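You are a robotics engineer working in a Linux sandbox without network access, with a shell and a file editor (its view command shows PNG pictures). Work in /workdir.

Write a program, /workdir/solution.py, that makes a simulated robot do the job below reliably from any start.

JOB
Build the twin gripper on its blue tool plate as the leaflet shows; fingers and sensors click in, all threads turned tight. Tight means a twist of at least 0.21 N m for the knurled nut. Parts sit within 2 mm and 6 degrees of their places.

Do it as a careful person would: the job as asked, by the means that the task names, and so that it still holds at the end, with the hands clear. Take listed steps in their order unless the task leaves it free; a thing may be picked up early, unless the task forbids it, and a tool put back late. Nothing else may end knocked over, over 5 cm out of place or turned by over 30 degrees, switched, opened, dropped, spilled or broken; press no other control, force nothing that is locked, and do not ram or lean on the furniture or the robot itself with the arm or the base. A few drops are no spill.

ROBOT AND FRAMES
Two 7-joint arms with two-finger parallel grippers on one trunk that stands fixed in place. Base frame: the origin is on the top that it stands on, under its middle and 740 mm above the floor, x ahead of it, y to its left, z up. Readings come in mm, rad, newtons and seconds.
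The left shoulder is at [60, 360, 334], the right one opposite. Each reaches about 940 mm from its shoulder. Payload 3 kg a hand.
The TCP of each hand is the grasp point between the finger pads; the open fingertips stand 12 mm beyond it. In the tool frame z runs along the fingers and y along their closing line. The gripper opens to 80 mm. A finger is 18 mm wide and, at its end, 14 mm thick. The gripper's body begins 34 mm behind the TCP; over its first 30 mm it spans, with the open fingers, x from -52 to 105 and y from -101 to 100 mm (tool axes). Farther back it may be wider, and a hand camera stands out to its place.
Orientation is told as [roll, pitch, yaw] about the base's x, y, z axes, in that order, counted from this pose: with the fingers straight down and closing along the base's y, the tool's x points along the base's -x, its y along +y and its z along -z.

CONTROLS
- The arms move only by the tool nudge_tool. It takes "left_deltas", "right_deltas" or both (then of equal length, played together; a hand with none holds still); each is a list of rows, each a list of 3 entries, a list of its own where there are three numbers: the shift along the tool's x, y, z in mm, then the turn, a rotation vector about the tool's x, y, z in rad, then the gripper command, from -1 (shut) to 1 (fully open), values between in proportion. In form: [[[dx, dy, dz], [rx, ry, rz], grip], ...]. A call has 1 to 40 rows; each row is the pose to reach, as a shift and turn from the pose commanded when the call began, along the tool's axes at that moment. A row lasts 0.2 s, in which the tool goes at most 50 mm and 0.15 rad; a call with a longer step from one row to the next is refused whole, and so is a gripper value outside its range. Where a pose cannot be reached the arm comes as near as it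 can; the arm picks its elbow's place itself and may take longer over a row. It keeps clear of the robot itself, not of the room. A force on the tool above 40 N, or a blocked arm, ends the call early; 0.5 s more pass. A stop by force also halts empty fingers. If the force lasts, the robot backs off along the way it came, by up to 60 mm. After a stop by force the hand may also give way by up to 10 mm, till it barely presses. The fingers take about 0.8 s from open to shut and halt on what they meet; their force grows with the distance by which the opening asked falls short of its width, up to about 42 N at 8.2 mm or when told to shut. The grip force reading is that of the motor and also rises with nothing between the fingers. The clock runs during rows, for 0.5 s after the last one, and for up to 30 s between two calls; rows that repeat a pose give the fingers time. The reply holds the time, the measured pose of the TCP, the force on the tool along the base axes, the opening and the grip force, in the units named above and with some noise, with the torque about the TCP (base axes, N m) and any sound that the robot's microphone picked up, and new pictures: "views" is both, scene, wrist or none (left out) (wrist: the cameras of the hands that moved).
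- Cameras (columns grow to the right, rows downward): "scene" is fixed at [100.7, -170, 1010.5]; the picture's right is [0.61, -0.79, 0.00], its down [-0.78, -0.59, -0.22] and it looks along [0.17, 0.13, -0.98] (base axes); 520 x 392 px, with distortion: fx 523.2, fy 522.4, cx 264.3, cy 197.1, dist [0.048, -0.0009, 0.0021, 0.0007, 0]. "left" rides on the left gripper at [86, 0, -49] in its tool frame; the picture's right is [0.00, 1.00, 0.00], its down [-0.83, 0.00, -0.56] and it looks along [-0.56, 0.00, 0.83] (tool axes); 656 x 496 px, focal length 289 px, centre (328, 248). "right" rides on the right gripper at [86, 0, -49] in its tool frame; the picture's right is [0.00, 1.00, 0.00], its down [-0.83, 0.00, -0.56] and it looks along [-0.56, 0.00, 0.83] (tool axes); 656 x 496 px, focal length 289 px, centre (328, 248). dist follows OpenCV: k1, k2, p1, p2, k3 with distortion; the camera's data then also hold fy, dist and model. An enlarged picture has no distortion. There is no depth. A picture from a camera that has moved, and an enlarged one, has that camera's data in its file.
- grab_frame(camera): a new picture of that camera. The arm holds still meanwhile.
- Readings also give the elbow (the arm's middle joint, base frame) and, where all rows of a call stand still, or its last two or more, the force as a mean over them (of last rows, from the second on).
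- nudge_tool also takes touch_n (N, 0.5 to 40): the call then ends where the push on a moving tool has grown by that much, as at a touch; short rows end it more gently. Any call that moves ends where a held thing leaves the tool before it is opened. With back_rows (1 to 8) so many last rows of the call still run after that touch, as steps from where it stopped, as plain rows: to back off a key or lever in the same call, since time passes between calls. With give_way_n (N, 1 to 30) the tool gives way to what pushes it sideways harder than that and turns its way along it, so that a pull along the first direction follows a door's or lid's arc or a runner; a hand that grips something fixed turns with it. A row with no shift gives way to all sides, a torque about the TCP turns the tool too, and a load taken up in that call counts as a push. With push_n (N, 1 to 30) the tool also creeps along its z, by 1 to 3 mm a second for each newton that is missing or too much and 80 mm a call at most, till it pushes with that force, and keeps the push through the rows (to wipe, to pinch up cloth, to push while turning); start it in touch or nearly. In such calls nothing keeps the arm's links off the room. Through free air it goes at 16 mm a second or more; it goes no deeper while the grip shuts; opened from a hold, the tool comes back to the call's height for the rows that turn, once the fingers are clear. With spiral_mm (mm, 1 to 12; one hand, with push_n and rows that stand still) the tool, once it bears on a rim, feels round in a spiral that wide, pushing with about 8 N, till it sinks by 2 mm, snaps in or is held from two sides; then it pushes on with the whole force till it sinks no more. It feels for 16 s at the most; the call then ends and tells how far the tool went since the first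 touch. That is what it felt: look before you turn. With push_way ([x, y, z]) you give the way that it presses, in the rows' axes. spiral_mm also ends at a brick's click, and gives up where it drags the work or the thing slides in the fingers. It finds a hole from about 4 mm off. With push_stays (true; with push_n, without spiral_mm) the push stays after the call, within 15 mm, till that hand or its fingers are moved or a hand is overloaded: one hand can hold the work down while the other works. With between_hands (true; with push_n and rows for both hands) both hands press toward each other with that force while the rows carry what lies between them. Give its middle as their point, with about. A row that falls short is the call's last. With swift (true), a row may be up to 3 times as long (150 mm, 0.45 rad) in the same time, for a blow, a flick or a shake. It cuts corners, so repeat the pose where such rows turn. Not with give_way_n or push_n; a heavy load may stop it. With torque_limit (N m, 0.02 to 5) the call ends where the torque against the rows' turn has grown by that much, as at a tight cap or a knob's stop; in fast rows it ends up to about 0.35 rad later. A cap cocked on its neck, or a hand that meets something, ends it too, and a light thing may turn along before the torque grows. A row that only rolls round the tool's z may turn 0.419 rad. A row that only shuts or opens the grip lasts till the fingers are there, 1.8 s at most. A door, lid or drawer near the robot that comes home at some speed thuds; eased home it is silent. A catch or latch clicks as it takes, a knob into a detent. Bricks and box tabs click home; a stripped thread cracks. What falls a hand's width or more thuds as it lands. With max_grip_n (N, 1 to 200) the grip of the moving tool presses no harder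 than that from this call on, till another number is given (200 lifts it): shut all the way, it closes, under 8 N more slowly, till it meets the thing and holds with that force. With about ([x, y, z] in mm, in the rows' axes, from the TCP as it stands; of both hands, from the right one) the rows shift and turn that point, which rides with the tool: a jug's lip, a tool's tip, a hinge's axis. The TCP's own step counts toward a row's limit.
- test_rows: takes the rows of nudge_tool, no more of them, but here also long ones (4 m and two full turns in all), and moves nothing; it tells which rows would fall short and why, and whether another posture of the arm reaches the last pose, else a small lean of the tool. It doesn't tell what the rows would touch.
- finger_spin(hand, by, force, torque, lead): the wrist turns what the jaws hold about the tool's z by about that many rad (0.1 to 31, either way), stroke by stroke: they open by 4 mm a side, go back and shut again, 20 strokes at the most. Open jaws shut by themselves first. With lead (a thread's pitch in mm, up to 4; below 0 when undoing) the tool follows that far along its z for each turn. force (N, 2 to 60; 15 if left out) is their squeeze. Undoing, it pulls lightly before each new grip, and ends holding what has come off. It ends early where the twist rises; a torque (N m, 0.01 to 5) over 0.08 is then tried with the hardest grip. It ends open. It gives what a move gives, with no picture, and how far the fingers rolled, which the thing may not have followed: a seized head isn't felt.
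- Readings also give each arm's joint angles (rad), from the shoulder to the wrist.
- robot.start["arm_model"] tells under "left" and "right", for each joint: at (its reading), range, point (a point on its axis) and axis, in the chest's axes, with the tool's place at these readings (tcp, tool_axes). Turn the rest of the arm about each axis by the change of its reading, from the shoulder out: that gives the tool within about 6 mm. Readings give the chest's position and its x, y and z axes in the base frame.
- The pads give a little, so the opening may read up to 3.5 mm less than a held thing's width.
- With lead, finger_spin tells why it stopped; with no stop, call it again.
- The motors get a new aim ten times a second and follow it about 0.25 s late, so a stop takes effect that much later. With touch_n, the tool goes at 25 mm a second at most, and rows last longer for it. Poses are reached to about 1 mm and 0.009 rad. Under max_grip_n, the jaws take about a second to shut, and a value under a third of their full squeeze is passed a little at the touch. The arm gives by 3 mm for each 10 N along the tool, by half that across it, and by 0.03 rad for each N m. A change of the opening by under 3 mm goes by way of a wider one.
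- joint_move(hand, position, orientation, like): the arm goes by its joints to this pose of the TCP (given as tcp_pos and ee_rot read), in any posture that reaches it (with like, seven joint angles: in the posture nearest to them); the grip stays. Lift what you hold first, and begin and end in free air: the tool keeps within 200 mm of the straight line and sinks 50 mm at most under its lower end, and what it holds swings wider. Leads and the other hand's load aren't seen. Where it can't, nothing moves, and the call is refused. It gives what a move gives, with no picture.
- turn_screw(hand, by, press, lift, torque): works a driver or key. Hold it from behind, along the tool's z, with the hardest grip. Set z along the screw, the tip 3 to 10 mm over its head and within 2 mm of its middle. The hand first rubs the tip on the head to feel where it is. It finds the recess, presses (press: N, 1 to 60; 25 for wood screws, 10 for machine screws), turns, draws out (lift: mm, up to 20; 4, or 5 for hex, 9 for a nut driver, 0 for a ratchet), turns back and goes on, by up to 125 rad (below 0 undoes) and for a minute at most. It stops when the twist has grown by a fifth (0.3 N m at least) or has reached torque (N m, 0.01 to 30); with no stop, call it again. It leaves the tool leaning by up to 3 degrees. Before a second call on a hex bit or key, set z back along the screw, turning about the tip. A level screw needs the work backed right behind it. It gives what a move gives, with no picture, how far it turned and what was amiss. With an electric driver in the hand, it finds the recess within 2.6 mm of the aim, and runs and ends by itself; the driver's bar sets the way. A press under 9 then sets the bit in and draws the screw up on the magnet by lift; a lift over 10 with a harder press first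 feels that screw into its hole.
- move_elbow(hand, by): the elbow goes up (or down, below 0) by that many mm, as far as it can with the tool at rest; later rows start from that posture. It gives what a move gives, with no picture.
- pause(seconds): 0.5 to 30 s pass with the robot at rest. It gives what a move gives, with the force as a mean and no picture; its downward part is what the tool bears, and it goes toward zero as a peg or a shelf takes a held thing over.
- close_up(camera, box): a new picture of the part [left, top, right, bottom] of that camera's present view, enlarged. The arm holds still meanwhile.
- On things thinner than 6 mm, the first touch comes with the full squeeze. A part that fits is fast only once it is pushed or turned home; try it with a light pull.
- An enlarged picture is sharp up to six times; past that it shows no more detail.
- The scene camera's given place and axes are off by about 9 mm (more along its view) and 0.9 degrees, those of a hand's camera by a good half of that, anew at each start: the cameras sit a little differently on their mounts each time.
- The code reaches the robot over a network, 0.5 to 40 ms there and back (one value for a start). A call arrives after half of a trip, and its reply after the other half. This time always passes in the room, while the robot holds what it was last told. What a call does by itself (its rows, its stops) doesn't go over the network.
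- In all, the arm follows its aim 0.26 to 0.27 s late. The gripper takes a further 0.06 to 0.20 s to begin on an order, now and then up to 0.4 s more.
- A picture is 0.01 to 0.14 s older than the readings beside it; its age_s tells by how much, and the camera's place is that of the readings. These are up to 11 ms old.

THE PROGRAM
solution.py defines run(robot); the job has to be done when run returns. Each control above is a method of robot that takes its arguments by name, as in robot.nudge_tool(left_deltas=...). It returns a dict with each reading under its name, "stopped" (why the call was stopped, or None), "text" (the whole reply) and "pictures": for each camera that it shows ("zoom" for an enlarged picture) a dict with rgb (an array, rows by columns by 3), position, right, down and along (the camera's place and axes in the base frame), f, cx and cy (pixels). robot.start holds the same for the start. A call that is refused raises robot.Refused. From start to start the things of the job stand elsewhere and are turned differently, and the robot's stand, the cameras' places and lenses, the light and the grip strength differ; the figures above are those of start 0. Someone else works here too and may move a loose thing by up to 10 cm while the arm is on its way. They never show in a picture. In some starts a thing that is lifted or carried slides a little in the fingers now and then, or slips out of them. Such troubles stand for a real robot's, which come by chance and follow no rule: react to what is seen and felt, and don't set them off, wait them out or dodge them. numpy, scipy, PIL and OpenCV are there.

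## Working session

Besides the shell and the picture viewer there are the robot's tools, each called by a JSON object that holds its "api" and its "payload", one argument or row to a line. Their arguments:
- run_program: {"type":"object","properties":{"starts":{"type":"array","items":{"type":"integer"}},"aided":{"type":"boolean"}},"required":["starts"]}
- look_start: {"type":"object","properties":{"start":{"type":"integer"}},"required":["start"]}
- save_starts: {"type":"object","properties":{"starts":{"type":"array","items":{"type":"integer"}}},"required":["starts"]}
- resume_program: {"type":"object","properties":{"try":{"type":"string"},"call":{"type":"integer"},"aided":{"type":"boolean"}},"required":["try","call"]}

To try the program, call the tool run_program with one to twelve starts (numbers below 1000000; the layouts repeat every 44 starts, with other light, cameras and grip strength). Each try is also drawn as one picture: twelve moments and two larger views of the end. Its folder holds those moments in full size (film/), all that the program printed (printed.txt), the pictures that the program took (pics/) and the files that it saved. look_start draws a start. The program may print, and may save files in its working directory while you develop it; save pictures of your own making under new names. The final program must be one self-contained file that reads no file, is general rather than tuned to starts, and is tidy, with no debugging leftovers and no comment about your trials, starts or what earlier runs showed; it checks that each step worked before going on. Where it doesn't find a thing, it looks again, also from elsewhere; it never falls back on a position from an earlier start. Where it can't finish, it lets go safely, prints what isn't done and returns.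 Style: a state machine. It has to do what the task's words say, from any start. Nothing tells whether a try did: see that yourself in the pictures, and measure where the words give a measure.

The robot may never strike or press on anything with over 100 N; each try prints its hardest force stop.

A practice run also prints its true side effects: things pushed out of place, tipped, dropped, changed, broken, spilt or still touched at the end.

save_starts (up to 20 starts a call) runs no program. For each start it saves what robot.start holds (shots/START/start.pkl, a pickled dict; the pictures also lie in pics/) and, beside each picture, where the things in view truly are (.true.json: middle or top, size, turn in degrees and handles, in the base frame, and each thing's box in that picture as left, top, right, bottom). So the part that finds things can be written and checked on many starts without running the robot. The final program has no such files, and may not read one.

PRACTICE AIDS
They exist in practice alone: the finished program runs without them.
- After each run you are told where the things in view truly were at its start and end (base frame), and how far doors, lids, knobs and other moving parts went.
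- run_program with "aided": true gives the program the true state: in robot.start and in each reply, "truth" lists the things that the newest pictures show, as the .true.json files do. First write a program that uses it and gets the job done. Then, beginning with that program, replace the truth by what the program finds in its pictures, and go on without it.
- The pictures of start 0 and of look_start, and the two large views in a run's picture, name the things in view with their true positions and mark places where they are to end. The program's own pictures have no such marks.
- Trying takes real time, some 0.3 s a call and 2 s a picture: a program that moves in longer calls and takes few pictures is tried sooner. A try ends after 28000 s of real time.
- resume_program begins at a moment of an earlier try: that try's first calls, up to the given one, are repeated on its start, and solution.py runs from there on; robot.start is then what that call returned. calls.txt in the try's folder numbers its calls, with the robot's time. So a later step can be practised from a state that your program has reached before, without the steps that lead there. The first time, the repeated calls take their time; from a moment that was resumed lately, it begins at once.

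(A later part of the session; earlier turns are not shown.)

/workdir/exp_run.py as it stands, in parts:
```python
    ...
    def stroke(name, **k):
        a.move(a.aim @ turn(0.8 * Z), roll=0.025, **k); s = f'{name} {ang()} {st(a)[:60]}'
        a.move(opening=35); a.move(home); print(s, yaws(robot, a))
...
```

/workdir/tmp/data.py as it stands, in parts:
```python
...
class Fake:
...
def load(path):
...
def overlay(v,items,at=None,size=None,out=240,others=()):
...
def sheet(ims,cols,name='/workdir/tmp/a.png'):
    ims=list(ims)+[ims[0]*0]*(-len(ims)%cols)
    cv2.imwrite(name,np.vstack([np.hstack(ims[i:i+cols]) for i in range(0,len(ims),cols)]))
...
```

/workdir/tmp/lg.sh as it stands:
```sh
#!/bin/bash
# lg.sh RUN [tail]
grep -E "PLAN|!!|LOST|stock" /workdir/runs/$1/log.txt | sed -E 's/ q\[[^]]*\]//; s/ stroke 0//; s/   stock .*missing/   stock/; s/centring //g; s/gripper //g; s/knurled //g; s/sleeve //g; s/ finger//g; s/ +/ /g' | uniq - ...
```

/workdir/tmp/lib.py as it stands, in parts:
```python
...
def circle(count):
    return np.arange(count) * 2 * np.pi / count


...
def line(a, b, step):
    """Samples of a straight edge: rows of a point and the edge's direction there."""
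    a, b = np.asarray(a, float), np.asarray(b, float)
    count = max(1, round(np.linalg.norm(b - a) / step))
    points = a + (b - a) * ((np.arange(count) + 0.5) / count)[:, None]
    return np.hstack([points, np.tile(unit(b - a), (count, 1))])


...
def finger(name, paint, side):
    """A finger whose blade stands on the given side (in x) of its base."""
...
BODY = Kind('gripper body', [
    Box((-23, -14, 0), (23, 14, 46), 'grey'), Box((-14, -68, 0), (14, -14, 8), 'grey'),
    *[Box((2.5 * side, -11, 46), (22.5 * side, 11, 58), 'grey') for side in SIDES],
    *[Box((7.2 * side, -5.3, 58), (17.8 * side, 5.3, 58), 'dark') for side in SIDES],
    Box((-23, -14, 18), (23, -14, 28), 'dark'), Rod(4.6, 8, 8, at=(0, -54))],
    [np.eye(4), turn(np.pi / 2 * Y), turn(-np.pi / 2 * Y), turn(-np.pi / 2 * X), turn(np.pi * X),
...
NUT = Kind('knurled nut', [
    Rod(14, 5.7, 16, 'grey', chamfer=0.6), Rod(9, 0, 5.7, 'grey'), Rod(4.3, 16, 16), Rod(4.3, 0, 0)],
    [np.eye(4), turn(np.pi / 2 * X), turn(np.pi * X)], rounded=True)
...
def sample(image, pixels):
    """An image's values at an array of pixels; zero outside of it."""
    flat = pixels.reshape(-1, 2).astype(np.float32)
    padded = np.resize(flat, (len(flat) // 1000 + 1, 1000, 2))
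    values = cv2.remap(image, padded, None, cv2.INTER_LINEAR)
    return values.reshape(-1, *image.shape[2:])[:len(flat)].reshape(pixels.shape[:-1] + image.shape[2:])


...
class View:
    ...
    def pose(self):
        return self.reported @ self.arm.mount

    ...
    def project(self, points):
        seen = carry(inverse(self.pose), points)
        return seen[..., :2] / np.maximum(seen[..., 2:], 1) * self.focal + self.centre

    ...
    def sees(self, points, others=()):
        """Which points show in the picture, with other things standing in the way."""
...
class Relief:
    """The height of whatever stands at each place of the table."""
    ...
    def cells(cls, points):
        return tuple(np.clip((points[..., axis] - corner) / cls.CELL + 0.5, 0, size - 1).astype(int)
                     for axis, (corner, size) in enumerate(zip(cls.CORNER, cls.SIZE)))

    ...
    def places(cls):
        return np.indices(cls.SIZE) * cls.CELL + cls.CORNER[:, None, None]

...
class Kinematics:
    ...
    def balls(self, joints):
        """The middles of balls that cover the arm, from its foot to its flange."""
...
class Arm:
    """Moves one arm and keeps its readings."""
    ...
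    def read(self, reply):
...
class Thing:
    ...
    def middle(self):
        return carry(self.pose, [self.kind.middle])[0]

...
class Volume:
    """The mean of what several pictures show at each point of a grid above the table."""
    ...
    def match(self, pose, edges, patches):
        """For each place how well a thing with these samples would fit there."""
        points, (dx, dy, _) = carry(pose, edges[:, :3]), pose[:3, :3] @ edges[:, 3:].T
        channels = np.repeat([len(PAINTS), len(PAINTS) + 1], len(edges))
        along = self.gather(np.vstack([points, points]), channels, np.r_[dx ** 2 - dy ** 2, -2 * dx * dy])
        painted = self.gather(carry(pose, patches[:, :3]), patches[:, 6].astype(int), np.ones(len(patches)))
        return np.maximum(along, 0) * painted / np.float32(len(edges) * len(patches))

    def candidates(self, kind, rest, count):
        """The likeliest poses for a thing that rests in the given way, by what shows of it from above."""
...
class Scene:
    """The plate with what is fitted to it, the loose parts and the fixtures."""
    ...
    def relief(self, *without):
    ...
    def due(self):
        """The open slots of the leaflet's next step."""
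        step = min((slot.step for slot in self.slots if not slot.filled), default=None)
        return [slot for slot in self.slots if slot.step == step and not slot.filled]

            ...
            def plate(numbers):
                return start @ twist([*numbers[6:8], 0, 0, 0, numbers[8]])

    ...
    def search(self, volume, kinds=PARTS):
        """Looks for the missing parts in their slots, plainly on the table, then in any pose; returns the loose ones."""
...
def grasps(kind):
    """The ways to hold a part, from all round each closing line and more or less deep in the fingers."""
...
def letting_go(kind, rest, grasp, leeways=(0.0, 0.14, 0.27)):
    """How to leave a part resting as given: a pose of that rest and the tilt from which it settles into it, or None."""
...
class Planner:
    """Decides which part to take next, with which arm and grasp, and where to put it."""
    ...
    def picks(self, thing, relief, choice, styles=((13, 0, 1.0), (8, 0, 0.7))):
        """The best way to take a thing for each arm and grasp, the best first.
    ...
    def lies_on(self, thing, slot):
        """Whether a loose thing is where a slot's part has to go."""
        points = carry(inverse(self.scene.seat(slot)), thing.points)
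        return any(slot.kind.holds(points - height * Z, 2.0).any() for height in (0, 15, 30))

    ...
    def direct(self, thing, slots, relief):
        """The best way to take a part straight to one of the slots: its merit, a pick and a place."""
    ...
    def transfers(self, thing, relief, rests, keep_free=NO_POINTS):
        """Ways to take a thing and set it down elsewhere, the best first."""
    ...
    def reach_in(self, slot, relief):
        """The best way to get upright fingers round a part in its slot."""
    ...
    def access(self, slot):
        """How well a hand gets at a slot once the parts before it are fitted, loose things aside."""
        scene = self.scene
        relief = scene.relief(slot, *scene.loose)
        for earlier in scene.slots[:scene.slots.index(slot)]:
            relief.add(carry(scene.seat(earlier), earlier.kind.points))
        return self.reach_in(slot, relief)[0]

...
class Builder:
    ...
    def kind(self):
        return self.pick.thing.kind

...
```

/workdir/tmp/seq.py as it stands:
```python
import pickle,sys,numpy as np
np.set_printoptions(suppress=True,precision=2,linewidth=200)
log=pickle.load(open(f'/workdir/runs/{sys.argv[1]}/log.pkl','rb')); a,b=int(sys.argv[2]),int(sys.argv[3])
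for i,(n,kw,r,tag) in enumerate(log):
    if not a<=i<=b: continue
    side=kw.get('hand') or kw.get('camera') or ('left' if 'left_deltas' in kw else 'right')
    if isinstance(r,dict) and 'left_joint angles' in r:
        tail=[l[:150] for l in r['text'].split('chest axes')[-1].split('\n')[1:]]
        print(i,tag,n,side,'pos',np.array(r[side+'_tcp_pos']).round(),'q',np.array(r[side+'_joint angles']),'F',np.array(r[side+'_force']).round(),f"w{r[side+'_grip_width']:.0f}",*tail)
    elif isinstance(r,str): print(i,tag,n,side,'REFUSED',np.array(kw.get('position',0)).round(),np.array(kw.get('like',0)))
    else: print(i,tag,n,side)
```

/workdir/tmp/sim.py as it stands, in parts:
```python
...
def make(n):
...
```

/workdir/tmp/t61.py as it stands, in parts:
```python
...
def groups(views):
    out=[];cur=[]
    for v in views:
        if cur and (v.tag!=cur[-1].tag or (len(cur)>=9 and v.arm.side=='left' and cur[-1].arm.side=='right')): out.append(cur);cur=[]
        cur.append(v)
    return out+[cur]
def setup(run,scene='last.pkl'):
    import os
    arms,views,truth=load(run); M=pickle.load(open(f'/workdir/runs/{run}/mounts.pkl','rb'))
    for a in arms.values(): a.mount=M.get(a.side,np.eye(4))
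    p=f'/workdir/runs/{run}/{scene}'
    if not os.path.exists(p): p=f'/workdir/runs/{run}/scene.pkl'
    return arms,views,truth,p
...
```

View /workdir/tmp/a.png

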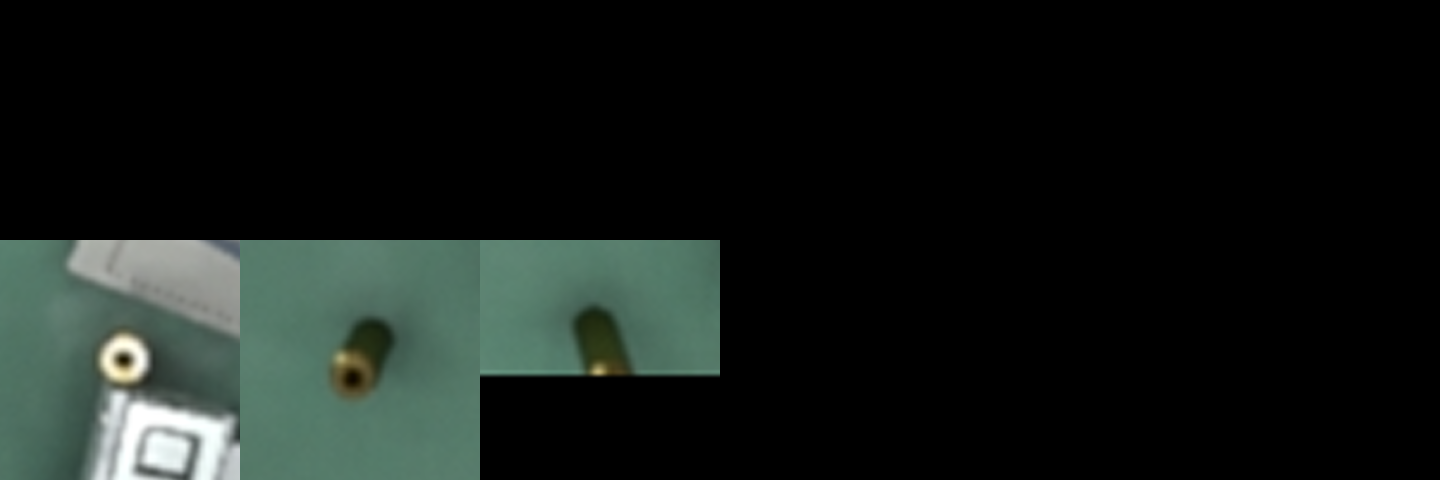

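```bash
cd /workdir/tmp; cat > t63.py <<'E'
from t61 import *
arms,views,truth,p=setup('031_start184')
for g in groups(views)[-12:]:
    if g[0].tag not in('find',): continue
    _,S=make(p); vol=Volume(g,*Scene.AREA)
    print(g[0].n,'open',S.open_mat[Relief.cells(np.array([266,273.]))])
    print('  cand',[(x.middle[:2].tolist(),round(float(x.rating),2)) for x in vol.candidates(NUT,NUT.rests[1],30) if np.linalg.norm(x.middle-(266,273,14))<10],[round(float(x.rating),2) for x in vol.candidates(NUT,NUT.rests[1],5)])
    print('  found',[(t.middle.round().tolist(),round(t.rating,2),round(t.pose[2,2],1)) for t in S.search(vol)])
E
python t63.py
```

```text
233 open True
  cand [] [0.53, 0.53, 0.52, 0.52, 0.52]
  found [([598.0, -394.0, 31.0], 0.83, np.float64(0.7))]
247 open True
  cand [] [0.55, 0.55, 0.55, 0.53, 0.53]
  found [([28.0, 281.0, 12.0], 0.62, np.float64(0.3))]
281 open True
  cand [] [0.55, 0.54, 0.53, 0.53, 0.53]
  found [([550.0, 421.0, 17.0], 0.65, np.float64(0.4))]
312 open True
  cand [] [0.55, 0.54, 0.54, 0.54, 0.53]
  found []
348 open True
  cand [] [0.57, 0.56, 0.54, 0.52, 0.51]
  found [([489.0, 55.0, 40.0], 0.76, np.float64(0.2))]
368 open True
  cand [] [0.56, 0.56, 0.55, 0.54, 0.54]
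  found []
```

```bash
cd /workdir/tmp; cat > t64.py <<'E'
from t61 import *
arms,views,truth,p=setup('031_start184')
ims=[]
for g in groups(views)[-12:]:
    if g[0].n not in(233,348,281): continue
    _,S=make(p); vol=Volume(g,*Scene.AREA)
    print([x.middle[:2].round().tolist() for x in vol.candidates(NUT,NUT.rests[1],8)])
    for t in S.search(vol):
        vs=[v for v in g if v.sees([t.middle])[0]]
        print(len(vs)); ims+=[overlay(v,[(NUT,t.pose)],t.middle,200) for v in vs[:2]]
sheet(ims,6)
E
python t64.py
```

```text
[[596.0, -422.0], [594.0, -412.0], [592.0, -404.0], [588.0, -306.0], [602.0, -438.0], [596.0, -314.0], [588.0, -372.0], [578.0, -278.0]]
1
[[318.0, -278.0], [320.0, 366.0], [336.0, 364.0], [502.0, -56.0], [272.0, -278.0], [280.0, 428.0], [318.0, -210.0], [542.0, 418.0]]
2
[[494.0, 44.0], [328.0, 366.0], [504.0, -52.0], [280.0, 430.0], [32.0, 278.0], [538.0, 418.0], [502.0, -16.0], [350.0, 430.0]]
2
```

View /workdir/tmp/a.png

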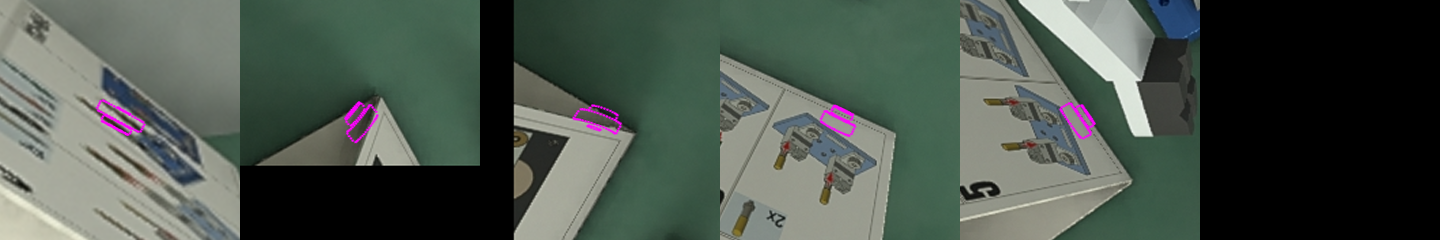

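```bash
cd /workdir/tmp; cat > t65.py <<'E'
from t61 import *
def mosaic(views,lo,hi,z=0):
    xs,ys=np.meshgrid(np.arange(hi[0],lo[0],-2.),np.arange(hi[1],lo[1],-2.),indexing='ij'); P=np.dstack([xs,ys,xs*0+z])
    ims=[]
    for v in views:
        px=v.project(P); m=sample(v.free,px)>0; im=sample(v.rgb,px).astype(float); im[~m]=np.nan; ims.append(im)
    return np.nan_to_num(np.nanmedian(ims,0)).astype(np.uint8)[:,:,::-1].copy()
import warnings; warnings.simplefilter('ignore')
if __name__=='__main__':
  out=[]
  for run in('031_start191','031_start184'):
    arms,views,truth,p=setup(run); _,S=make(p)
    lo,hi=(-100,-800),(800,900)
    im=mosaic([v for v in views if v.tag in('survey','find') and v.focal<300][:40],lo,hi)
    xs,ys=np.meshgrid(np.arange(hi[0],lo[0],-2.),np.arange(hi[1],lo[1],-2.),indexing='ij'); o=S.open_mat[Relief.cells(np.dstack([xs,ys]))].astype(np.uint8)
    cv2.drawContours(im,cv2.findContours(o,cv2.RETR_LIST,cv2.CHAIN_APPROX_NONE)[0],-1,(255,0,255),1)
    cv2.circle(im,((hi[1]-414)//2,(hi[0]-581)//2),8,(0,0,255),1)
    out.append(im)
  sheet(out,2)
E
python t65.py
```

```text
(no output)
```

View /workdir/tmp/a.png

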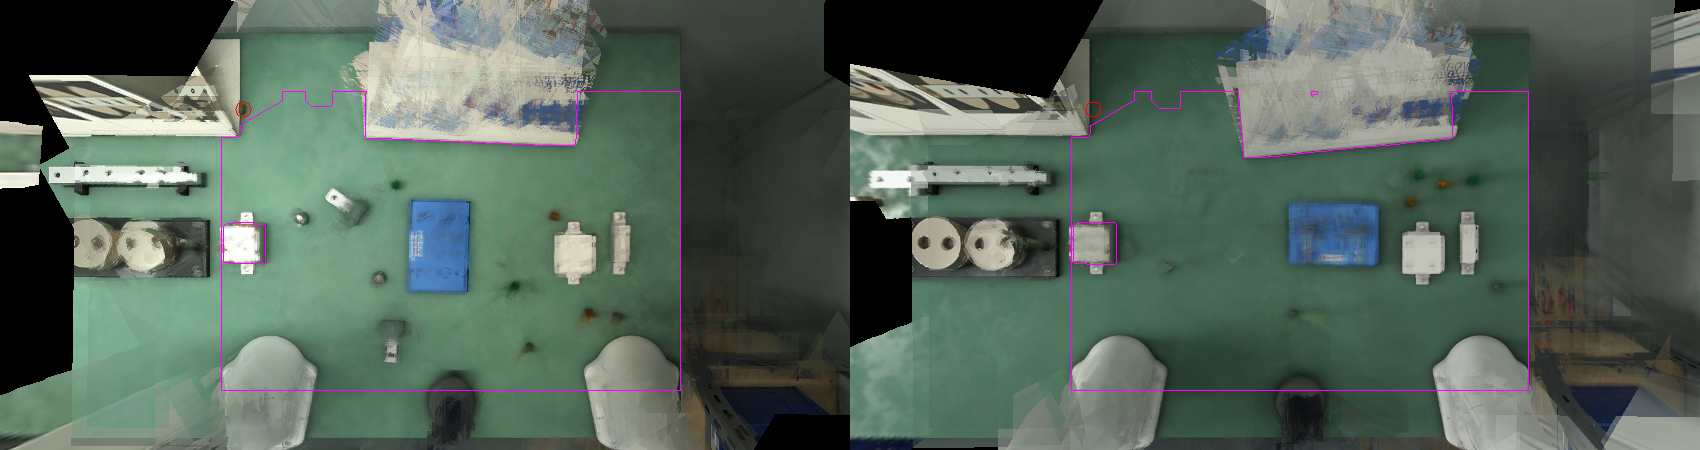

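```bash
cd /workdir/tmp; cat > t66.py <<'E'
import glob,re
for f in sorted(glob.glob('/workdir/runs/0[23][1-9]_*/log.txt')):
    if int(f.split('/')[3][:3])<22: continue
    L=open(f).read().split('\n'); plan='';test=False;out=[];st=''
    for i,l in enumerate(L):
        if 'PLAN' in l: plan=re.sub(r' q\[.*?\]| open \d+| stroke.*| m\d\.\d+| centring| gripper| knurled| sleeve| finger(?= )| the','',l.strip()[5:]); plan=re.sub(r' +',' ',plan); test=False
        if 'TESTDROP' in l: test=True
        if l.startswith('=='): st=l.split()[1]
        if '!!' in l and ('not in the fingers' in l or 'left the tool' in l) and not test:
            nxt=next((re.sub(r' +',' ',x.strip()[5:]) for x in L[i:] if 'PLAN' in x),'')
            out.append(f"   {st} {'LEFT' if 'left the tool' in l else ''} {plan}")
    print(f.split('/')[3],'moves',sum('PLAN' in l for l in L),'lost',sum('LOST' in l for l in L),*out,sep=' ' if len(out)<2 else ' ')
E
python t66.py | cut -c1-260
```

```text
022_start1 moves 49 lost 1
022_start14 moves 20 lost 1
022_start2 moves 18 lost 1
022_start24 moves 47 lost 0
022_start26 moves 46 lost 4
022_start41 moves 1 lost 0    insert  left bush at [322. -94. 10.] up1.0 lean 0 w12 -> bush on left
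022_start42 moves 48 lost 2
022_start43 moves 2 lost 0    deliver  left bush at [ 370. -134. 10.] up1.0 lean 0 w12 -> bush on left
022_start5 moves 25 lost 2    deliver  left nut at [ 140. -185. 8.] up1.0 lean 0 w28 -> nut on right    deliver  left sensor at [ 267. -107. 29.] up1.0 lean 0 w14 -> sensor on right    set_down  left sensor at [411. 239. 8.] up-0.0 lean 75 w14 -> [224. 144.]  
022_start6 moves 15 lost 2
022_start7 moves 3 lost 0
022_start9 moves 0 lost 0
026_start1 moves 63 lost 0    deliver  left nut at [412. 5. 8.] up1.0 lean 0 w28 -> nut on left
026_start14 moves 43 lost 0
026_start16 moves 16 lost 1
026_start21 moves 20 lost 1
026_start24 moves 47 lost 0    deliver LEFT left bush at [366. 206. 10.] up1.0 lean 0 w12 -> bush on right    deliver LEFT left bush at [479. 252. 10.] up1.0 lean 0 w12 -> bush on right    set_down  left bush at [495. 265. 6.] up0.0 lean 68 w12 -> [440. 176.] 
026_start26 moves 21 lost 0
026_start3 moves 44 lost 0
026_start5 moves 33 lost 1    deliver  left bush at [371. 235. 10.] up1.0 lean 0 w12 -> bush on right    set_down  left bush at [449. 296. 6.] up0.0 lean 68 w12 -> [474. 210.]
026_start7 moves 3 lost 0
026_start9 moves 27 lost 0
027_start0 moves 1 lost 0
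027_start14 moves 1 lost 0
027_start5 moves 1 lost 0
027_start9 moves 1 lost 0
028_start100 moves 14 lost 0    deliver LEFT left bush at [ 192. -210. 10.] up1.0 lean 0 w12 -> bush on left
028_start104 moves 14 lost 0
028_start109 moves 15 lost 0
028_start118 moves 14 lost 2
028_start126 moves 6 lost 1
028_start129 moves 2 lost 0    deliver LEFT left bush at [284. -32. 10.] up1.0 lean 0 w12 -> bush on right
028_start130 moves 20 lost 1    deliver  left flat at [ 445. -188. 26.] up1.0 lean 0 w8 -> flat on left
028_start89 moves 23 lost 0    deliver LEFT left flat at [ 317. -368. 34.] up1.0 lean 0 w16 -> flat on left    set_down  left vee at [ 224. -300. 8.] up0.0 lean 90 w53 -> [ 287. -213.]
028_start92 moves 22 lost 2    deliver  left nut at [444. 25. 8.] up1.0 lean 0 w28 -> nut on right
028_start95 moves 16 lost 0
029_start143 moves 0 lost 0
029_start147 moves 0 lost 0
029_start149 moves 0 lost 0
029_start150 moves 0 lost 0
029_start155 moves 0 lost 0
029_start157 moves 0 lost 0
029_start163 moves 0 lost 0
029_start166 moves 0 lost 0
029_start168 moves 0 lost 0
029_start169 moves 0 lost 0
029_start171 moves 0 lost 0
031_start176 moves 19 lost 2
031_start178 moves 19 lost 1    deliver  right bush at [249. 155. 6.] up0.0 lean 90 w19 -> [284. 271.]
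031_start182 moves 16 lost 1
031_start184 moves 8 lost 1    deliver  right nut at [305. 342. 8.] up1.0 lean 15 w28 -> [242. 178.]
031_start186 moves 15 lost 0
031_start187 moves 23 lost 3
031_start189 moves 7 lost 2
031_start191 moves 3 lost 0    deliver LEFT right bush at [ 326. -115. 6.] up0.0 lean 68 w12 -> [ 480. -360.]
031_start193 moves 0 lost 0
031_start194 moves 18 lost 2
```

```bash
cd /workdir; for d in runs/031_start* runs/028_start*; do echo -n "$(basename $d) "; grep "^==" $d/log.txt | tail -1; done; python - <<'E'
import re,glob,collections
T=collections.Counter();C=collections.Counter();N=collections.Counter()
for f in glob.glob('/workdir/runs/031_*/log.txt'):
    L=[re.match(r'== (\w+) call (\d+) t=(\d+) real=(\d+) cpu=(\d+)',l) for l in open(f)]; L=[m.groups() for m in L if m]
    for a,b in zip(L,L[1:]): T[a[0]]+=int(b[3])-int(a[3]); C[a[0]]+=int(b[4])-int(a[4]); N[a[0]]+=int(b[2])-int(a[2])
for k,v in T.most_common(12): print(k,'real',v//10,'cpu',C[k]//10,'sim',N[k]//10)
E
```

```text
031_start176 == finish call 524 t=996 real=1349 cpu=97
031_start178 == finish call 546 t=992 real=1352 cpu=99
031_start182 == finish call 479 t=872 real=1213 cpu=79
031_start184 == finish call 388 t=700 real=851 cpu=120
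031_start186 == finish call 451 t=864 real=1311 cpu=109
031_start187 == finish call 675 t=1260 real=1651 cpu=117
031_start189 == finish call 1258 t=1985 real=2303 cpu=616
031_start191 == finish call 223 t=344 real=440 cpu=55
031_start193 == finish call 177 t=290 real=410 cpu=51
031_start194 == finish call 528 t=951 real=1366 cpu=88
028_start100 == finish call 439 t=849 real=1205 cpu=104
028_start104 == finish call 467 t=891 real=1292 cpu=114
028_start109 == finish call 487 t=944 real=1298 cpu=131
028_start118 == finish call 470 t=964 real=1421 cpu=255
028_start126 == finish call 369 t=720 real=931 cpu=127
028_start129 == finish call 220 t=394 real=600 cpu=94
028_start130 == finish call 618 t=1201 real=1666 cpu=186
028_start89 == finish call 599 t=1308 real=1995 cpu=364
028_start92 == finish call 619 t=1339 real=2079 cpu=465
028_start95 == finish call 465 t=946 real=1354 cpu=154
screw real 205 cpu 1 sim 127
insert real 139 cpu 3 sim 78
survey real 131 cpu 4 sim 134
approach real 108 cpu 4 sim 140
find real 102 cpu 15 sim 91
grip real 86 cpu 0 sim 91
choose real 83 cpu 73 sim 0
calibrate real 69 cpu 5 sim 78
take_stock real 69 cpu 21 sim 0
deliver real 57 cpu 2 sim 45
tighten real 42 cpu 0 sim 23
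release real 37 cpu 0 sim 30
```

```bash
cd /workdir/tmp; grep -v "^==" ../runs/031_start189/log.txt | uniq -c | head -8 | cut -c1-220; ./lg.sh 031_start189 22; python seq.py 031_start189 24 44 | cut -c1-230
```

```text
      1    !! calibrate: stopped (right hand): the arm was blocked; the commanded pose is now the measured one
      1    mounts []
      1    !! calibrate: stopped (right hand): the arm was blocked (upper arm on something outside); the commanded pose is now the measured one
      1    mounts []
      1    !! calibrate: stopped (right hand): the arm was blocked (upper arm on something outside); the commanded pose is now the measured one
      1    mounts []
      1    !! calibrate: stopped (right hand): the arm was blocked (upper arm on something outside); the commanded pose is now the measured one
      1    mounts []
!! calibrate: stopped (right hand): the arm was blocked; the commanded pose is now the measured one
29  !! calibrate: stopped (right hand): the arm was blocked (upper arm on something outside); the commanded pose is now the measured one
== take_stock call 1110 t=1649 real=1542 cpu=78
stock [] []
PLAN left bush at [357. -61. 10.] up1.0 lean 0 w12 open 25 m0.58 -> the bush on the left m0.42 cpu 7
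PLAN right bush at [138. 141. 10.] up1.0 lean 15 w12 open 25 m0.69 -> [356. -28.] m1.00 cpu 7
PLAN left bush at [355. -29. 10.] up1.0 lean 15 w12 open 25 m0.37 -> the bush on the right m0.39 cpu 2
PLAN left body at [469. 95. 29.] up1.0 lean 0 w28 open 41 m0.97 -> the body on the left m0.49 cpu 2
!! TESTDROP body [ 209. -158. 126.]
!! deliver: the body is not in thes
2  stock [] []
PLAN left body at [174. 76. 29.] up1.0 lean 0 w28 open 41 m0.56 -> the body on the left m0.75 cpu 2
PLAN left body at [222. -96. 25.] up-0.0 lean 93 w0 open 0 m1.00 -> [246. -84.] m1.00 cpu 158
LOST body [222. -95. 25.] true [230.0, -76.0, 23.0] tilt 90
stock [] []
PLAN right body at [229. -76. 23.] up0.0 lean 76 w0 open 0 m0.97 -> [254. -65.] m1.00 cpu 161
LOST body [230. -77. 23.] true [240.0, -53.0, 23.0] tilt 90
stock [] []
24 calibrate joint_move right pos [205. -77. 178.] q [ 1.06 -0.28  0.03  2.79  0.02  0.89 -3.12] F [0. 0. 0.] w0
25 calibrate close_up right
26 calibrate joint_move right pos [250.  70. 265.] q [ 1.27 -0.14 -0.12  2.42 -0.04  0.86 -1.51] F [-2. -0.  0.] w0
27 calibrate joint_move right pos [250. -80. 285.] q [ 1.73 -0.69 -0.86  2.64 -0.18  1.2   0.03] F [-0. -1. -0.] w0
28 calibrate joint_move right pos [ 141. -176.  380.] q [ 1.66 -1.08 -0.46  2.69 -0.15  1.74  0.37] F [ 1. -1. -0.] w0 stops so far: 1 stopped (right hand): the arm was blocked; the commanded pose is now the measured one
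29 recover pause right pos [ 141. -176.  379.] q [ 1.66 -1.08 -0.45  2.69 -0.15  1.74  0.37] F [0. 0. 0.] w0 stops so far: 1
30 survey joint_move right pos [250. -12. 400.] q [ 1.8  -0.55 -0.69  2.3  -0.12  1.41 -0.08] F [-0.  0. -0.] w0 stops so far: 1
31 survey joint_move right pos [ 518. -270.  279.] q [ 1.3  -0.18 -1.14  2.27  0.03  1.13 -0.43] F [-0.  1.  0.] w0 stops so far: 1
32 survey joint_move right pos [ 433. -736.  260.] q [ 0.69  0.2  -1.48  2.25  0.17  0.85 -0.78] F [-0. -0.  0.] w0 stops so far: 1
33 survey joint_move left pos [482. 105. 400.] q [ 1.11 -0.24 -0.39  2.17 -0.54  1.24 -0.88] F [ 0. -0.  1.] w0 stops so far: 1
34 survey joint_move left pos [412.  -2. 271.] q [ 1.22 -0.05 -0.25  2.34 -0.78  0.96 -1.16] F [1. 0. 1.] w0 stops so far: 1
35 survey grab_frame left
36 survey joint_move left pos [428. 192. 272.] q [ 0.75 -0.29 -0.1   2.58 -0.72  1.07 -1.01] F [0. 0. 0.] w0 stops so far: 1
37 survey grab_frame left
38 survey joint_move left pos [272. 292. 271.] q [ 0.61 -0.63 -0.06  2.81 -0.29  1.52 -0.37] F [0. 0. 0.] w0 stops so far: 1
39 survey grab_frame left
40 survey joint_move left pos [242. 122. 271.] q [ 0.95 -0.3   0.    2.52 -0.06  1.51 -0.07] F [-0.  0. -0.] w0 stops so far: 1
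41 survey grab_frame left
42 survey joint_move left pos [192. -18. 271.] q [ 1.05 -0.    0.15  2.2   0.08  1.53  0.12] F [ 0. -0. -0.] w0 stops so far: 1
43 survey grab_frame left
44 survey joint_move left pos [501.  81. 367.] q [ 0.95 -0.11 -0.41  2.1   0.06  1.14  0.06] F [ 1. -1.  0.] w0 stops so far: 1
```

```bash
cd /workdir/tmp; cat > t67.py <<'E'
from data import *
log=pickle.load(open('/workdir/runs/031_start189/log.pkl','rb'))
f=Fake(); f.start=log[0][2]; a=Arm(f,'right')
n=0
for i,(name,kw,r,tag) in enumerate(log):
    if isinstance(r,dict) and r.get('stopped') and 'blocked' in r['stopped']:
        q=np.array(r['right_joint angles']); n+=1
        if n<4 or n>28: print(i,q,np.array(kw['like']),r['right_elbow'],a.kinematics.balls(q[None])[0][7:11].round().tolist())
d=pickle.load(open('/workdir/runs/031_start189/scene.pkl','rb')); x,y=Relief.places(); print(y[d['open_mat']].min())
E
python t67.py; ls ../runs/031_start189/ ../runs/031_start189/film | head -40
```

```text
28 [ 1.66 -1.08 -0.46  2.69 -0.15  1.74  0.37] [ 1.72 -1.25 -0.36  2.7  -0.16  1.96  0.56] [116.7, -600.4, 548.7] [[81.0, -596.0, 460.0], [165.0, -607.0, 528.0], [70.0, -594.0, 568.0], [159.0, -515.0, 617.0]]
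64 [ 1.78 -1.31 -0.3   2.75 -0.53  1.9  -0.85] [ 1.75 -1.31 -0.28  2.76 -0.57  1.87 -1.03] [143.1, -633.3, 490.9] [[114.0, -614.0, 404.0], [193.0, -627.0, 478.0], [94.0, -639.0, 508.0], [160.0, -557.0, 581.0]]
101 [ 1.77 -1.28 -0.36  2.71 -0.18  1.94  0.61] [ 1.7  -1.29 -0.37  2.74 -0.05  1.84  1.09] [140.3, -630.5, 497.8] [[110.0, -613.0, 410.0], [192.0, -626.0, 480.0], [95.0, -634.0, 515.0], [169.0, -554.0, 584.0]]
1026 [ 1.72 -1.29 -0.27  2.76 -0.51  1.87 -0.92] [ 1.75 -1.31 -0.28  2.76 -0.57  1.87 -1.03] [121.9, -636.5, 498.7] [[97.0, -615.0, 408.0], [173.0, -632.0, 485.0], [73.0, -639.0, 511.0], [141.0, -558.0, 585.0]]
1060 [ 1.63 -0.98 -0.38  2.65 -0.15  1.65 -0.  ] [ 1.72 -1.26 -0.35  2.7  -0.15  1.97  0.58] [101.4, -579.3, 572.5] [[74.0, -582.0, 485.0], [153.0, -584.0, 559.0], [56.0, -569.0, 591.0], [141.0, -487.0, 642.0]]
../runs/031_start189/:
calls.txt
film
film.png
last.pkl
log.pkl
log.txt
mounts.pkl
pics
printed.txt
scene.pkl
solution.py

../runs/031_start189/film:
00_0s.png
01_50s.png
02_112s.png
03_185s.png
04_291s.png
05_449s.png
06_690s.png
07_852s.png
08_1051s.png
09_1295s.png
10_1679s.png
11_2019s.pngTraceback (most recent call last):
  File "/workdir/tmp/t67.py", line 8, in <module>
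    if n<4 or n>28: print(i,q,np.array(kw['like']),r['right_elbow'],a.kinematics.balls(q[None])[0][7:11].round().tolist())
                                       ~~^^^^^^^^
KeyError: 'like'
```

View /workdir/runs/031_start189/film/05_449s.png

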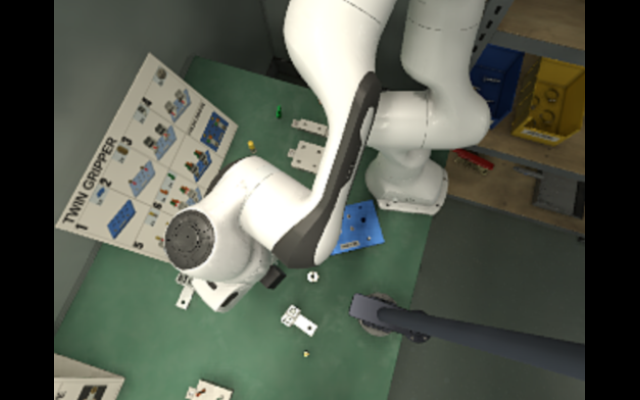

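```bash
cd /workdir/tmp; cat > t67.py <<'E'
from data import *
log=pickle.load(open('/workdir/runs/031_start189/log.pkl','rb'))
f=Fake(); f.start=log[0][2]; a=Arm(f,'right')
E=[]
for i,(name,kw,r,tag) in enumerate(log):
    if isinstance(r,dict) and r.get('stopped') and 'blocked' in r['stopped']: E.append(np.round(r['right_elbow']).tolist())
print(sorted(E)[::3])
d=pickle.load(open('/workdir/runs/031_start189/scene.pkl','rb')); x,y=Relief.places(); print(y[d['open_mat']].min())
# all elbow places reached without trouble in other runs
import glob
P=[]
for f in glob.glob('/workdir/runs/0[23]*/log.pkl'):
    if '031_start189' in f or int(f.split('/')[3][:3])<26: continue
    log=pickle.load(open(f,'rb'))
    for name,kw,r,tag in log:
        if isinstance(r,dict) and 'right_elbow' in r:
            if r['right_elbow'][1]<-540: P.append((f.split('/')[3],np.round(r['right_elbow'],-1).tolist(),bool(r.get('stopped') and 'blocked' in r['stopped'])))
            if r.get('stopped') and 'blocked' in r['stopped']: print('BLOCK',f.split('/')[3],r['stopped'][:70],np.round(r['right_elbow']),np.round(r['left_elbow']))
Q=sorted({(p[0],tuple(p[1])) for p in P if p[1][0]<150 and p[1][1]<-575},key=lambda p:p[1][1])
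print(Q[:14])
E
python t67.py
```

```text
[[101.0, -579.0, 572.0], [122.0, -636.0, 499.0], [139.0, -629.0, 499.0], [140.0, -630.0, 498.0], [141.0, -631.0, 500.0], [142.0, -630.0, 496.0], [142.0, -630.0, 500.0], [143.0, -633.0, 491.0], [144.0, -630.0, 500.0], [144.0, -629.0, 501.0], [146.0, -625.0, 498.0]]
-558.0
BLOCK 031_start182 stopped in row 8 (left hand): the arm was blocked (arm near the robot' [ 160. -383.  643.] [ 81. 228. 634.]
[('030_start162', (110.0, -660.0, 460.0)), ('030_start170', (140.0, -650.0, 460.0)), ('030_start153', (140.0, -650.0, 480.0)), ('030_start153', (120.0, -630.0, 510.0)), ('030_start153', (110.0, -620.0, 530.0))]
```

```bash
cd /workdir/tmp; cat > t68.py <<'E'
from t65 import *
out=[]
for run in sys.argv[1:]:
    arms,views,truth,p=setup(run); _,S=make(p)
    lo,hi=(-200,-950),(800,600)
    im=mosaic([v for v in views if v.tag in('survey',) and v.focal<300][-9:],lo,hi)
    xs,ys=np.meshgrid(np.arange(hi[0],lo[0],-2.),np.arange(hi[1],lo[1],-2.),indexing='ij'); o=S.open_mat[Relief.cells(np.dstack([xs,ys]))].astype(np.uint8)
    cv2.drawContours(im,cv2.findContours(o,cv2.RETR_LIST,cv2.CHAIN_APPROX_NONE)[0],-1,(255,0,255),1)
    out.append(im)
sheet(out,2)
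E
python t68.py 031_start189 031_start186; python - <<'E'
import pickle,glob,numpy as np
for f in sorted(glob.glob('/workdir/tmp/scenes/*.pkl'),key=lambda f:int(f.split('/')[-1][:-4])):
    d=pickle.load(open(f,'rb')); o=d['open_mat']; print(f.split('/')[-1][:-4],int(np.flatnonzero(o.any(0)).min()*2-1100),end='; ')
E
```

```text
Traceback (most recent call last):
  File "<stdin>", line 2, in <module>
  File "<stdin>", line 2, in <lambda>
ValueError: invalid literal for int() with base 10: '7b'
```

View /workdir/tmp/a.png

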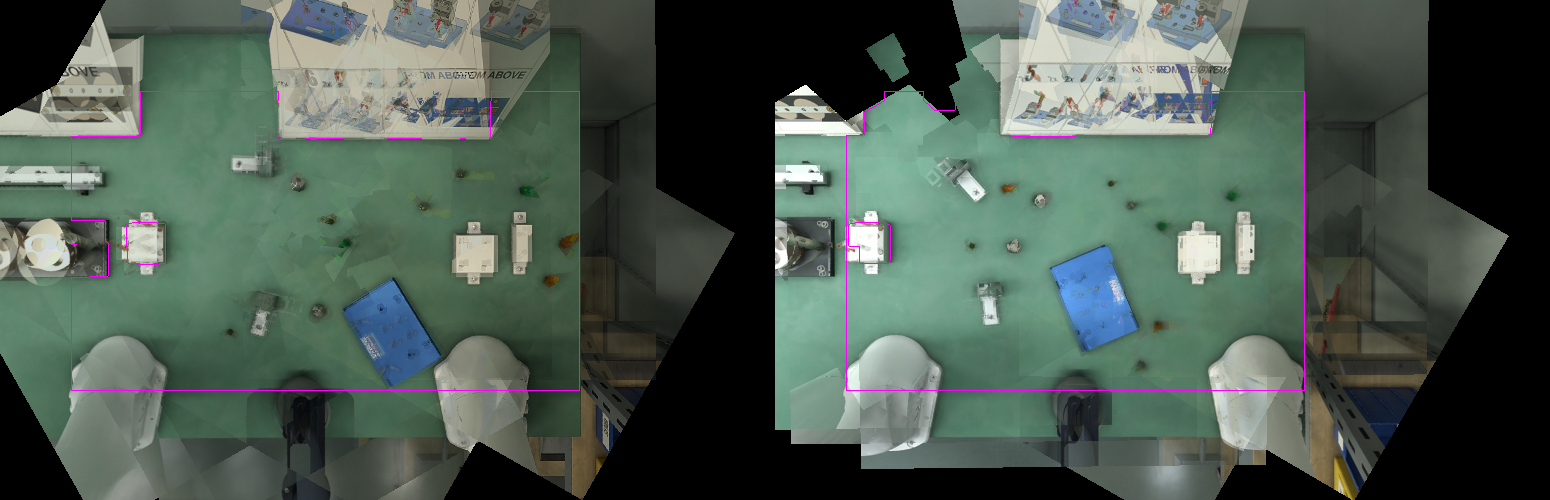

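```bash
cd /workdir/tmp; cat > t69.py <<'E'
from t65 import *
arms,views,truth,p=setup('031_start189')
vs=[v for v in views if v.focal<300 and v.arm.side=='right' and v.sees(np.array([[0,-610,60.]]))[0]]
seen=[];out=[]
for v in vs:
    if any(np.linalg.norm(v.eye-e)<60 for e in seen): continue
    seen.append(v.eye)
    lo,hi=(-200,-850),(250,-400)
    im=cv2.resize(mosaic([v],lo,hi),None,fx=2,fy=2)
    for x in range(-200,250,50):
        for y in range(-850,-400,50): cv2.circle(im,(hi[1]-y,hi[0]-x),2,(0,0,255) if (x,y)==(0,-600) else (0,255,255),-1)
    e=v.eye; cv2.line(im,(hi[1]+600,hi[0]),(int(hi[1]-e[1]),int(hi[0]-e[0])),(255,0,255),1); print(e); out.append(im)
sheet(out[:3],3)
E
python t69.py
```

```text
[ 414.87 -164.55  200.04]
```

View /workdir/tmp/a.png

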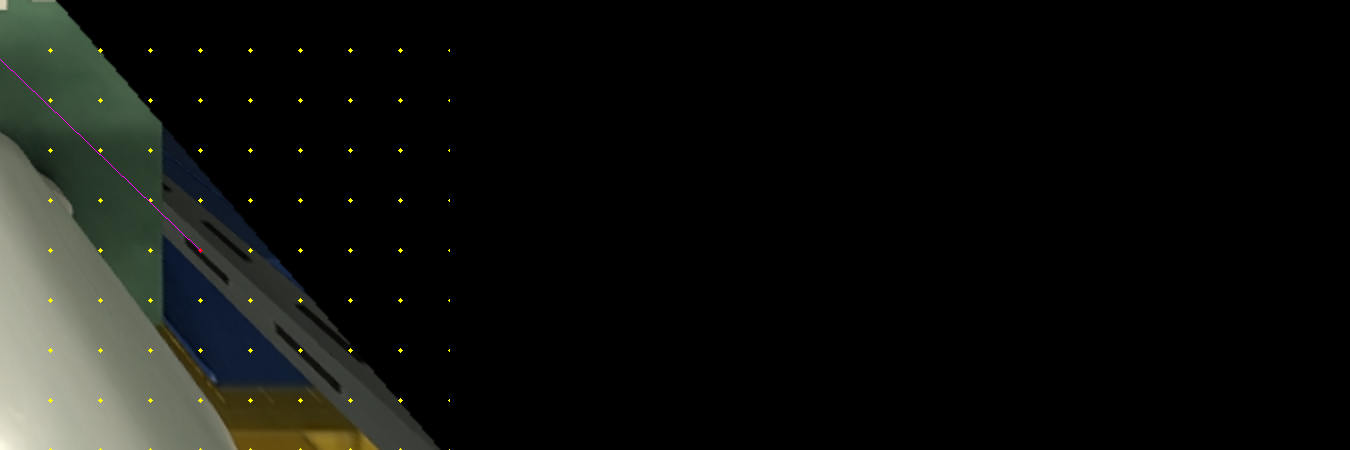

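```bash
cd /workdir/tmp; cat > t70.py <<'E'
from t65 import *
out=[]
for n in (13,10,0):
    st=pickle.load(open(f'/workdir/shots/{n}/start.pkl','rb')); p=st['pictures']['scene']
    R=np.array([p['right'],p['down'],p['along']]); e=np.array(p['position'])
    lo,hi=(-200,-850),(250,-400)
    xs,ys=np.meshgrid(np.arange(hi[0],lo[0],-1.),np.arange(hi[1],lo[1],-1.),indexing='ij'); P=(np.dstack([xs,ys,xs*0])-e)@R.T
    px=P[...,:2]/P[...,2:]; px=px*(1+0.048*(px**2).sum(-1,keepdims=True))*p['f']+(p['cx'],p['cy'])
    im=np.clip(sample(p['rgb'],px)[:,:,::-1]*1.6,0,255).astype(np.uint8).copy()
    for x in range(-200,250,50):
        for y in range(-850,-400,50): cv2.circle(im,(hi[1]-y,hi[0]-x),2,(0,0,255) if (x,y)==(0,-600) else (0,255,255),-1)
    if n==13: cv2.line(im,(200+166,250+158),(-235,-165),(255,0,255),1)
    print(e); out.append(im)
sheet(out,3)
E
python t70.py
```

```text
[  81.5  -84.9 1017.8]
[ -82.1 -165.7 1008.4]
[ 100.7 -170.  1010.5]
```

View /workdir/tmp/a.png

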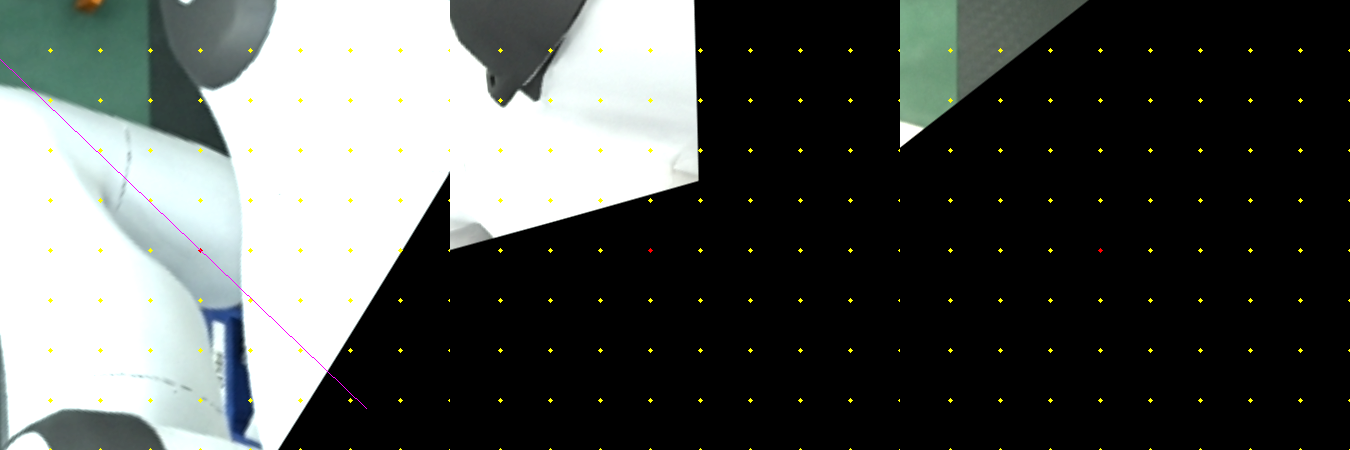

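```bash
cd /workdir/tmp; cat > t70.py <<'E'
from t65 import *
out=[]
log=pickle.load(open('/workdir/runs/031_start189/log.pkl','rb')); 
import json
p=json.load(open(glob.glob('/workdir/runs/031_start189/pics/000_scene*.json')[0])) if glob.glob('/workdir/runs/031_start189/pics/000_scene*.json') else log[0][2]['pictures']['scene']
print({k:v for k,v in p.items() if k!='rgb'} if len(str(p))<900 else list(p))
for f in ('05_449s','11_2019s'):
    rgb=cv2.resize(cv2.imread(f'/workdir/runs/031_start189/film/{f}.png')[:,54:585],(520,392))
    R=np.array([p['right'],p['down'],p['along']]); e=np.array(p['position'])
    lo,hi=(-200,-850),(250,-400)
    xs,ys=np.meshgrid(np.arange(hi[0],lo[0],-1.),np.arange(hi[1],lo[1],-1.),indexing='ij'); P=(np.dstack([xs,ys,xs*0])-e)@R.T
    px=P[...,:2]/P[...,2:]; px=px*(1+0.048*(px**2).sum(-1,keepdims=True))*p['f']+(p['cx'],p['cy'])
    im=np.clip(sample(rgb,px)*1.6,0,255).astype(np.uint8).copy()
    for x in range(-200,250,50):
        for y in range(-850,-400,50): cv2.circle(im,(hi[1]-y,hi[0]-x),2,(0,0,255) if (x,y)==(0,-600) else (0,255,255),-1)
    cv2.line(im,(200+166,250+158),(-235,-165),(255,0,255),1)
    out.append(im)
sheet(out,2)
E
python t70.py
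```

```text
{'position': [121.4, 33.8, 999.4], 'right': [-0.9513, -0.3081, 0.0], 'down': [-0.296, 0.9138, -0.278], 'along': [0.0857, -0.2644, -0.9606], 'f': 373.7, 'cx': 264.3, 'cy': 197.1, 'fy': 373.1, 'dist': [0.048, -0.0009, 0.0021, 0.0007, 0], 'model': 'radial', 'age_s': 0.101}
```

View /workdir/tmp/a.png

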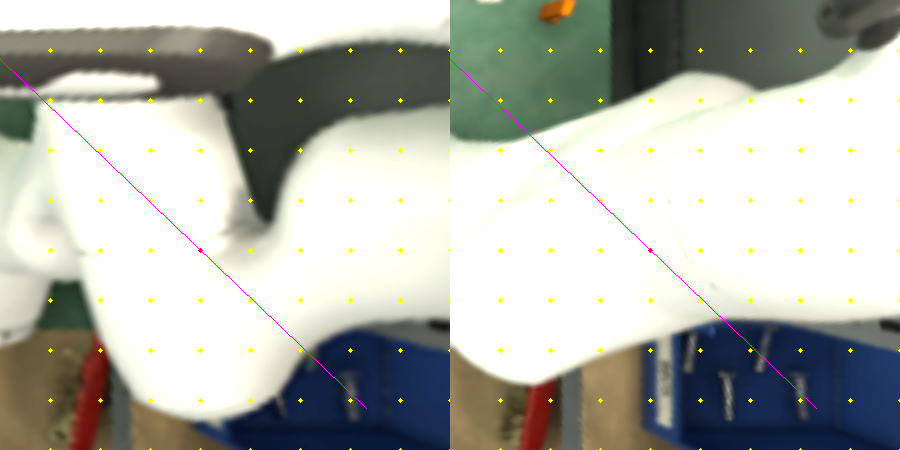

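```bash
cd /workdir/tmp; cat > t71.py <<'E'
from data import *
from sim import make
arms,S=make('/workdir/runs/031_start189/last.pkl'); P=Planner(S,arms)
print([a.side for a in arms],[(str(s),s.filled,s.started) for s in S.slots[:4]])
t=[t for t in S.loose if t.kind is BODY][0]; print(t.pose, S.plate.pose)
rel=S.relief(t)
for sl in S.due(): print(sl,P.access(sl),P.reach_in(sl,rel)[0],[o.kind.name for o in S.loose if P.lies_on(o,sl)])
t0=time.time(); pk=P.picks(t,rel,grasps(BODY)); print(len(pk),len(grasps(BODY)),time.time()-t0,[(p.arm.side,round(np.degrees(p.grasp.lean)),p.grasp.width,round(p.merit,2)) for p in pk[:8]])
t0=time.time()
for m,p,q in P.transfers(t,rel,BODY.rests[:1]): print(round(m,2),p.arm.side,round(np.degrees(p.grasp.lean)),q.pose[:2,3],P.direct(Thing(BODY,q.pose),S.due(),rel)[0],time.time()-t0)
for r in BODY.rests: print(sum(bool(letting_go(BODY,r,g,(0.0,))) for g in grasps(BODY)),[ (round(np.degrees(p.grasp.lean))) for p in pk if letting_go(BODY,r,p.grasp)][:10])
E
python t71.py
```

```text
['left', 'right'] [('the centring bush on the left', True, False), ('the centring bush on the right', True, False), ('the gripper body on the left', True, False), ('the gripper body on the right', False, False)]
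[[ -0.     0.81   0.59 244.38]
 [ -0.    -0.59   0.81 -93.17]
 [  1.     0.     0.    23.  ]
 [  0.     0.     0.     1.  ]] [[  -0.86    0.52    0.    137.74]
 [  -0.52   -0.86    0.   -183.41]
 [   0.      0.      1.      0.  ]
 [   0.      0.      0.      1.  ]]
the gripper body on the right 0.0 0.0 []
287 1164 0.2959325313568115 [('left', 90, 28, np.float64(0.22)), ('left', 98, 28, np.float64(0.22)), ('left', 82, 28, np.float64(0.22)), ('right', 83, 28, np.float64(0.21)), ('right', 82, 28, np.float64(0.21)), ('left', 105, 28, np.float64(0.21)), ('right', 75, 28, np.float64(0.2)), ('left', 75, 28, np.float64(0.2))]
0.13 left 60 [221. 136.] 0.0 1.462557315826416
0.13 left 60 [272. 143.] 0.0 2.5033161640167236
0.13 left 60 [483.5  158.62] 0.0 3.1959869861602783
0.13 left 60 [363.5  110.62] 0.0 3.9683847427368164
0.13 left 60 [320.  79.] 0.0 4.714434385299683
0.13 left 60 [475.38 246.5 ] 0.0 5.355303764343262
0.13 left 60 [227. 216.] 0.0 5.968261003494263
0.13 left 60 [404.62 125.5 ] 0.0 6.935096979141235
500 [82, 82, 75, 75, 60, 60, 82, 82, 75, 75]
208 []
208 [90, 98, 82, 83, 82, 105, 75, 75, 128, 75]
79 []
112 [128, 128]
290 []
```

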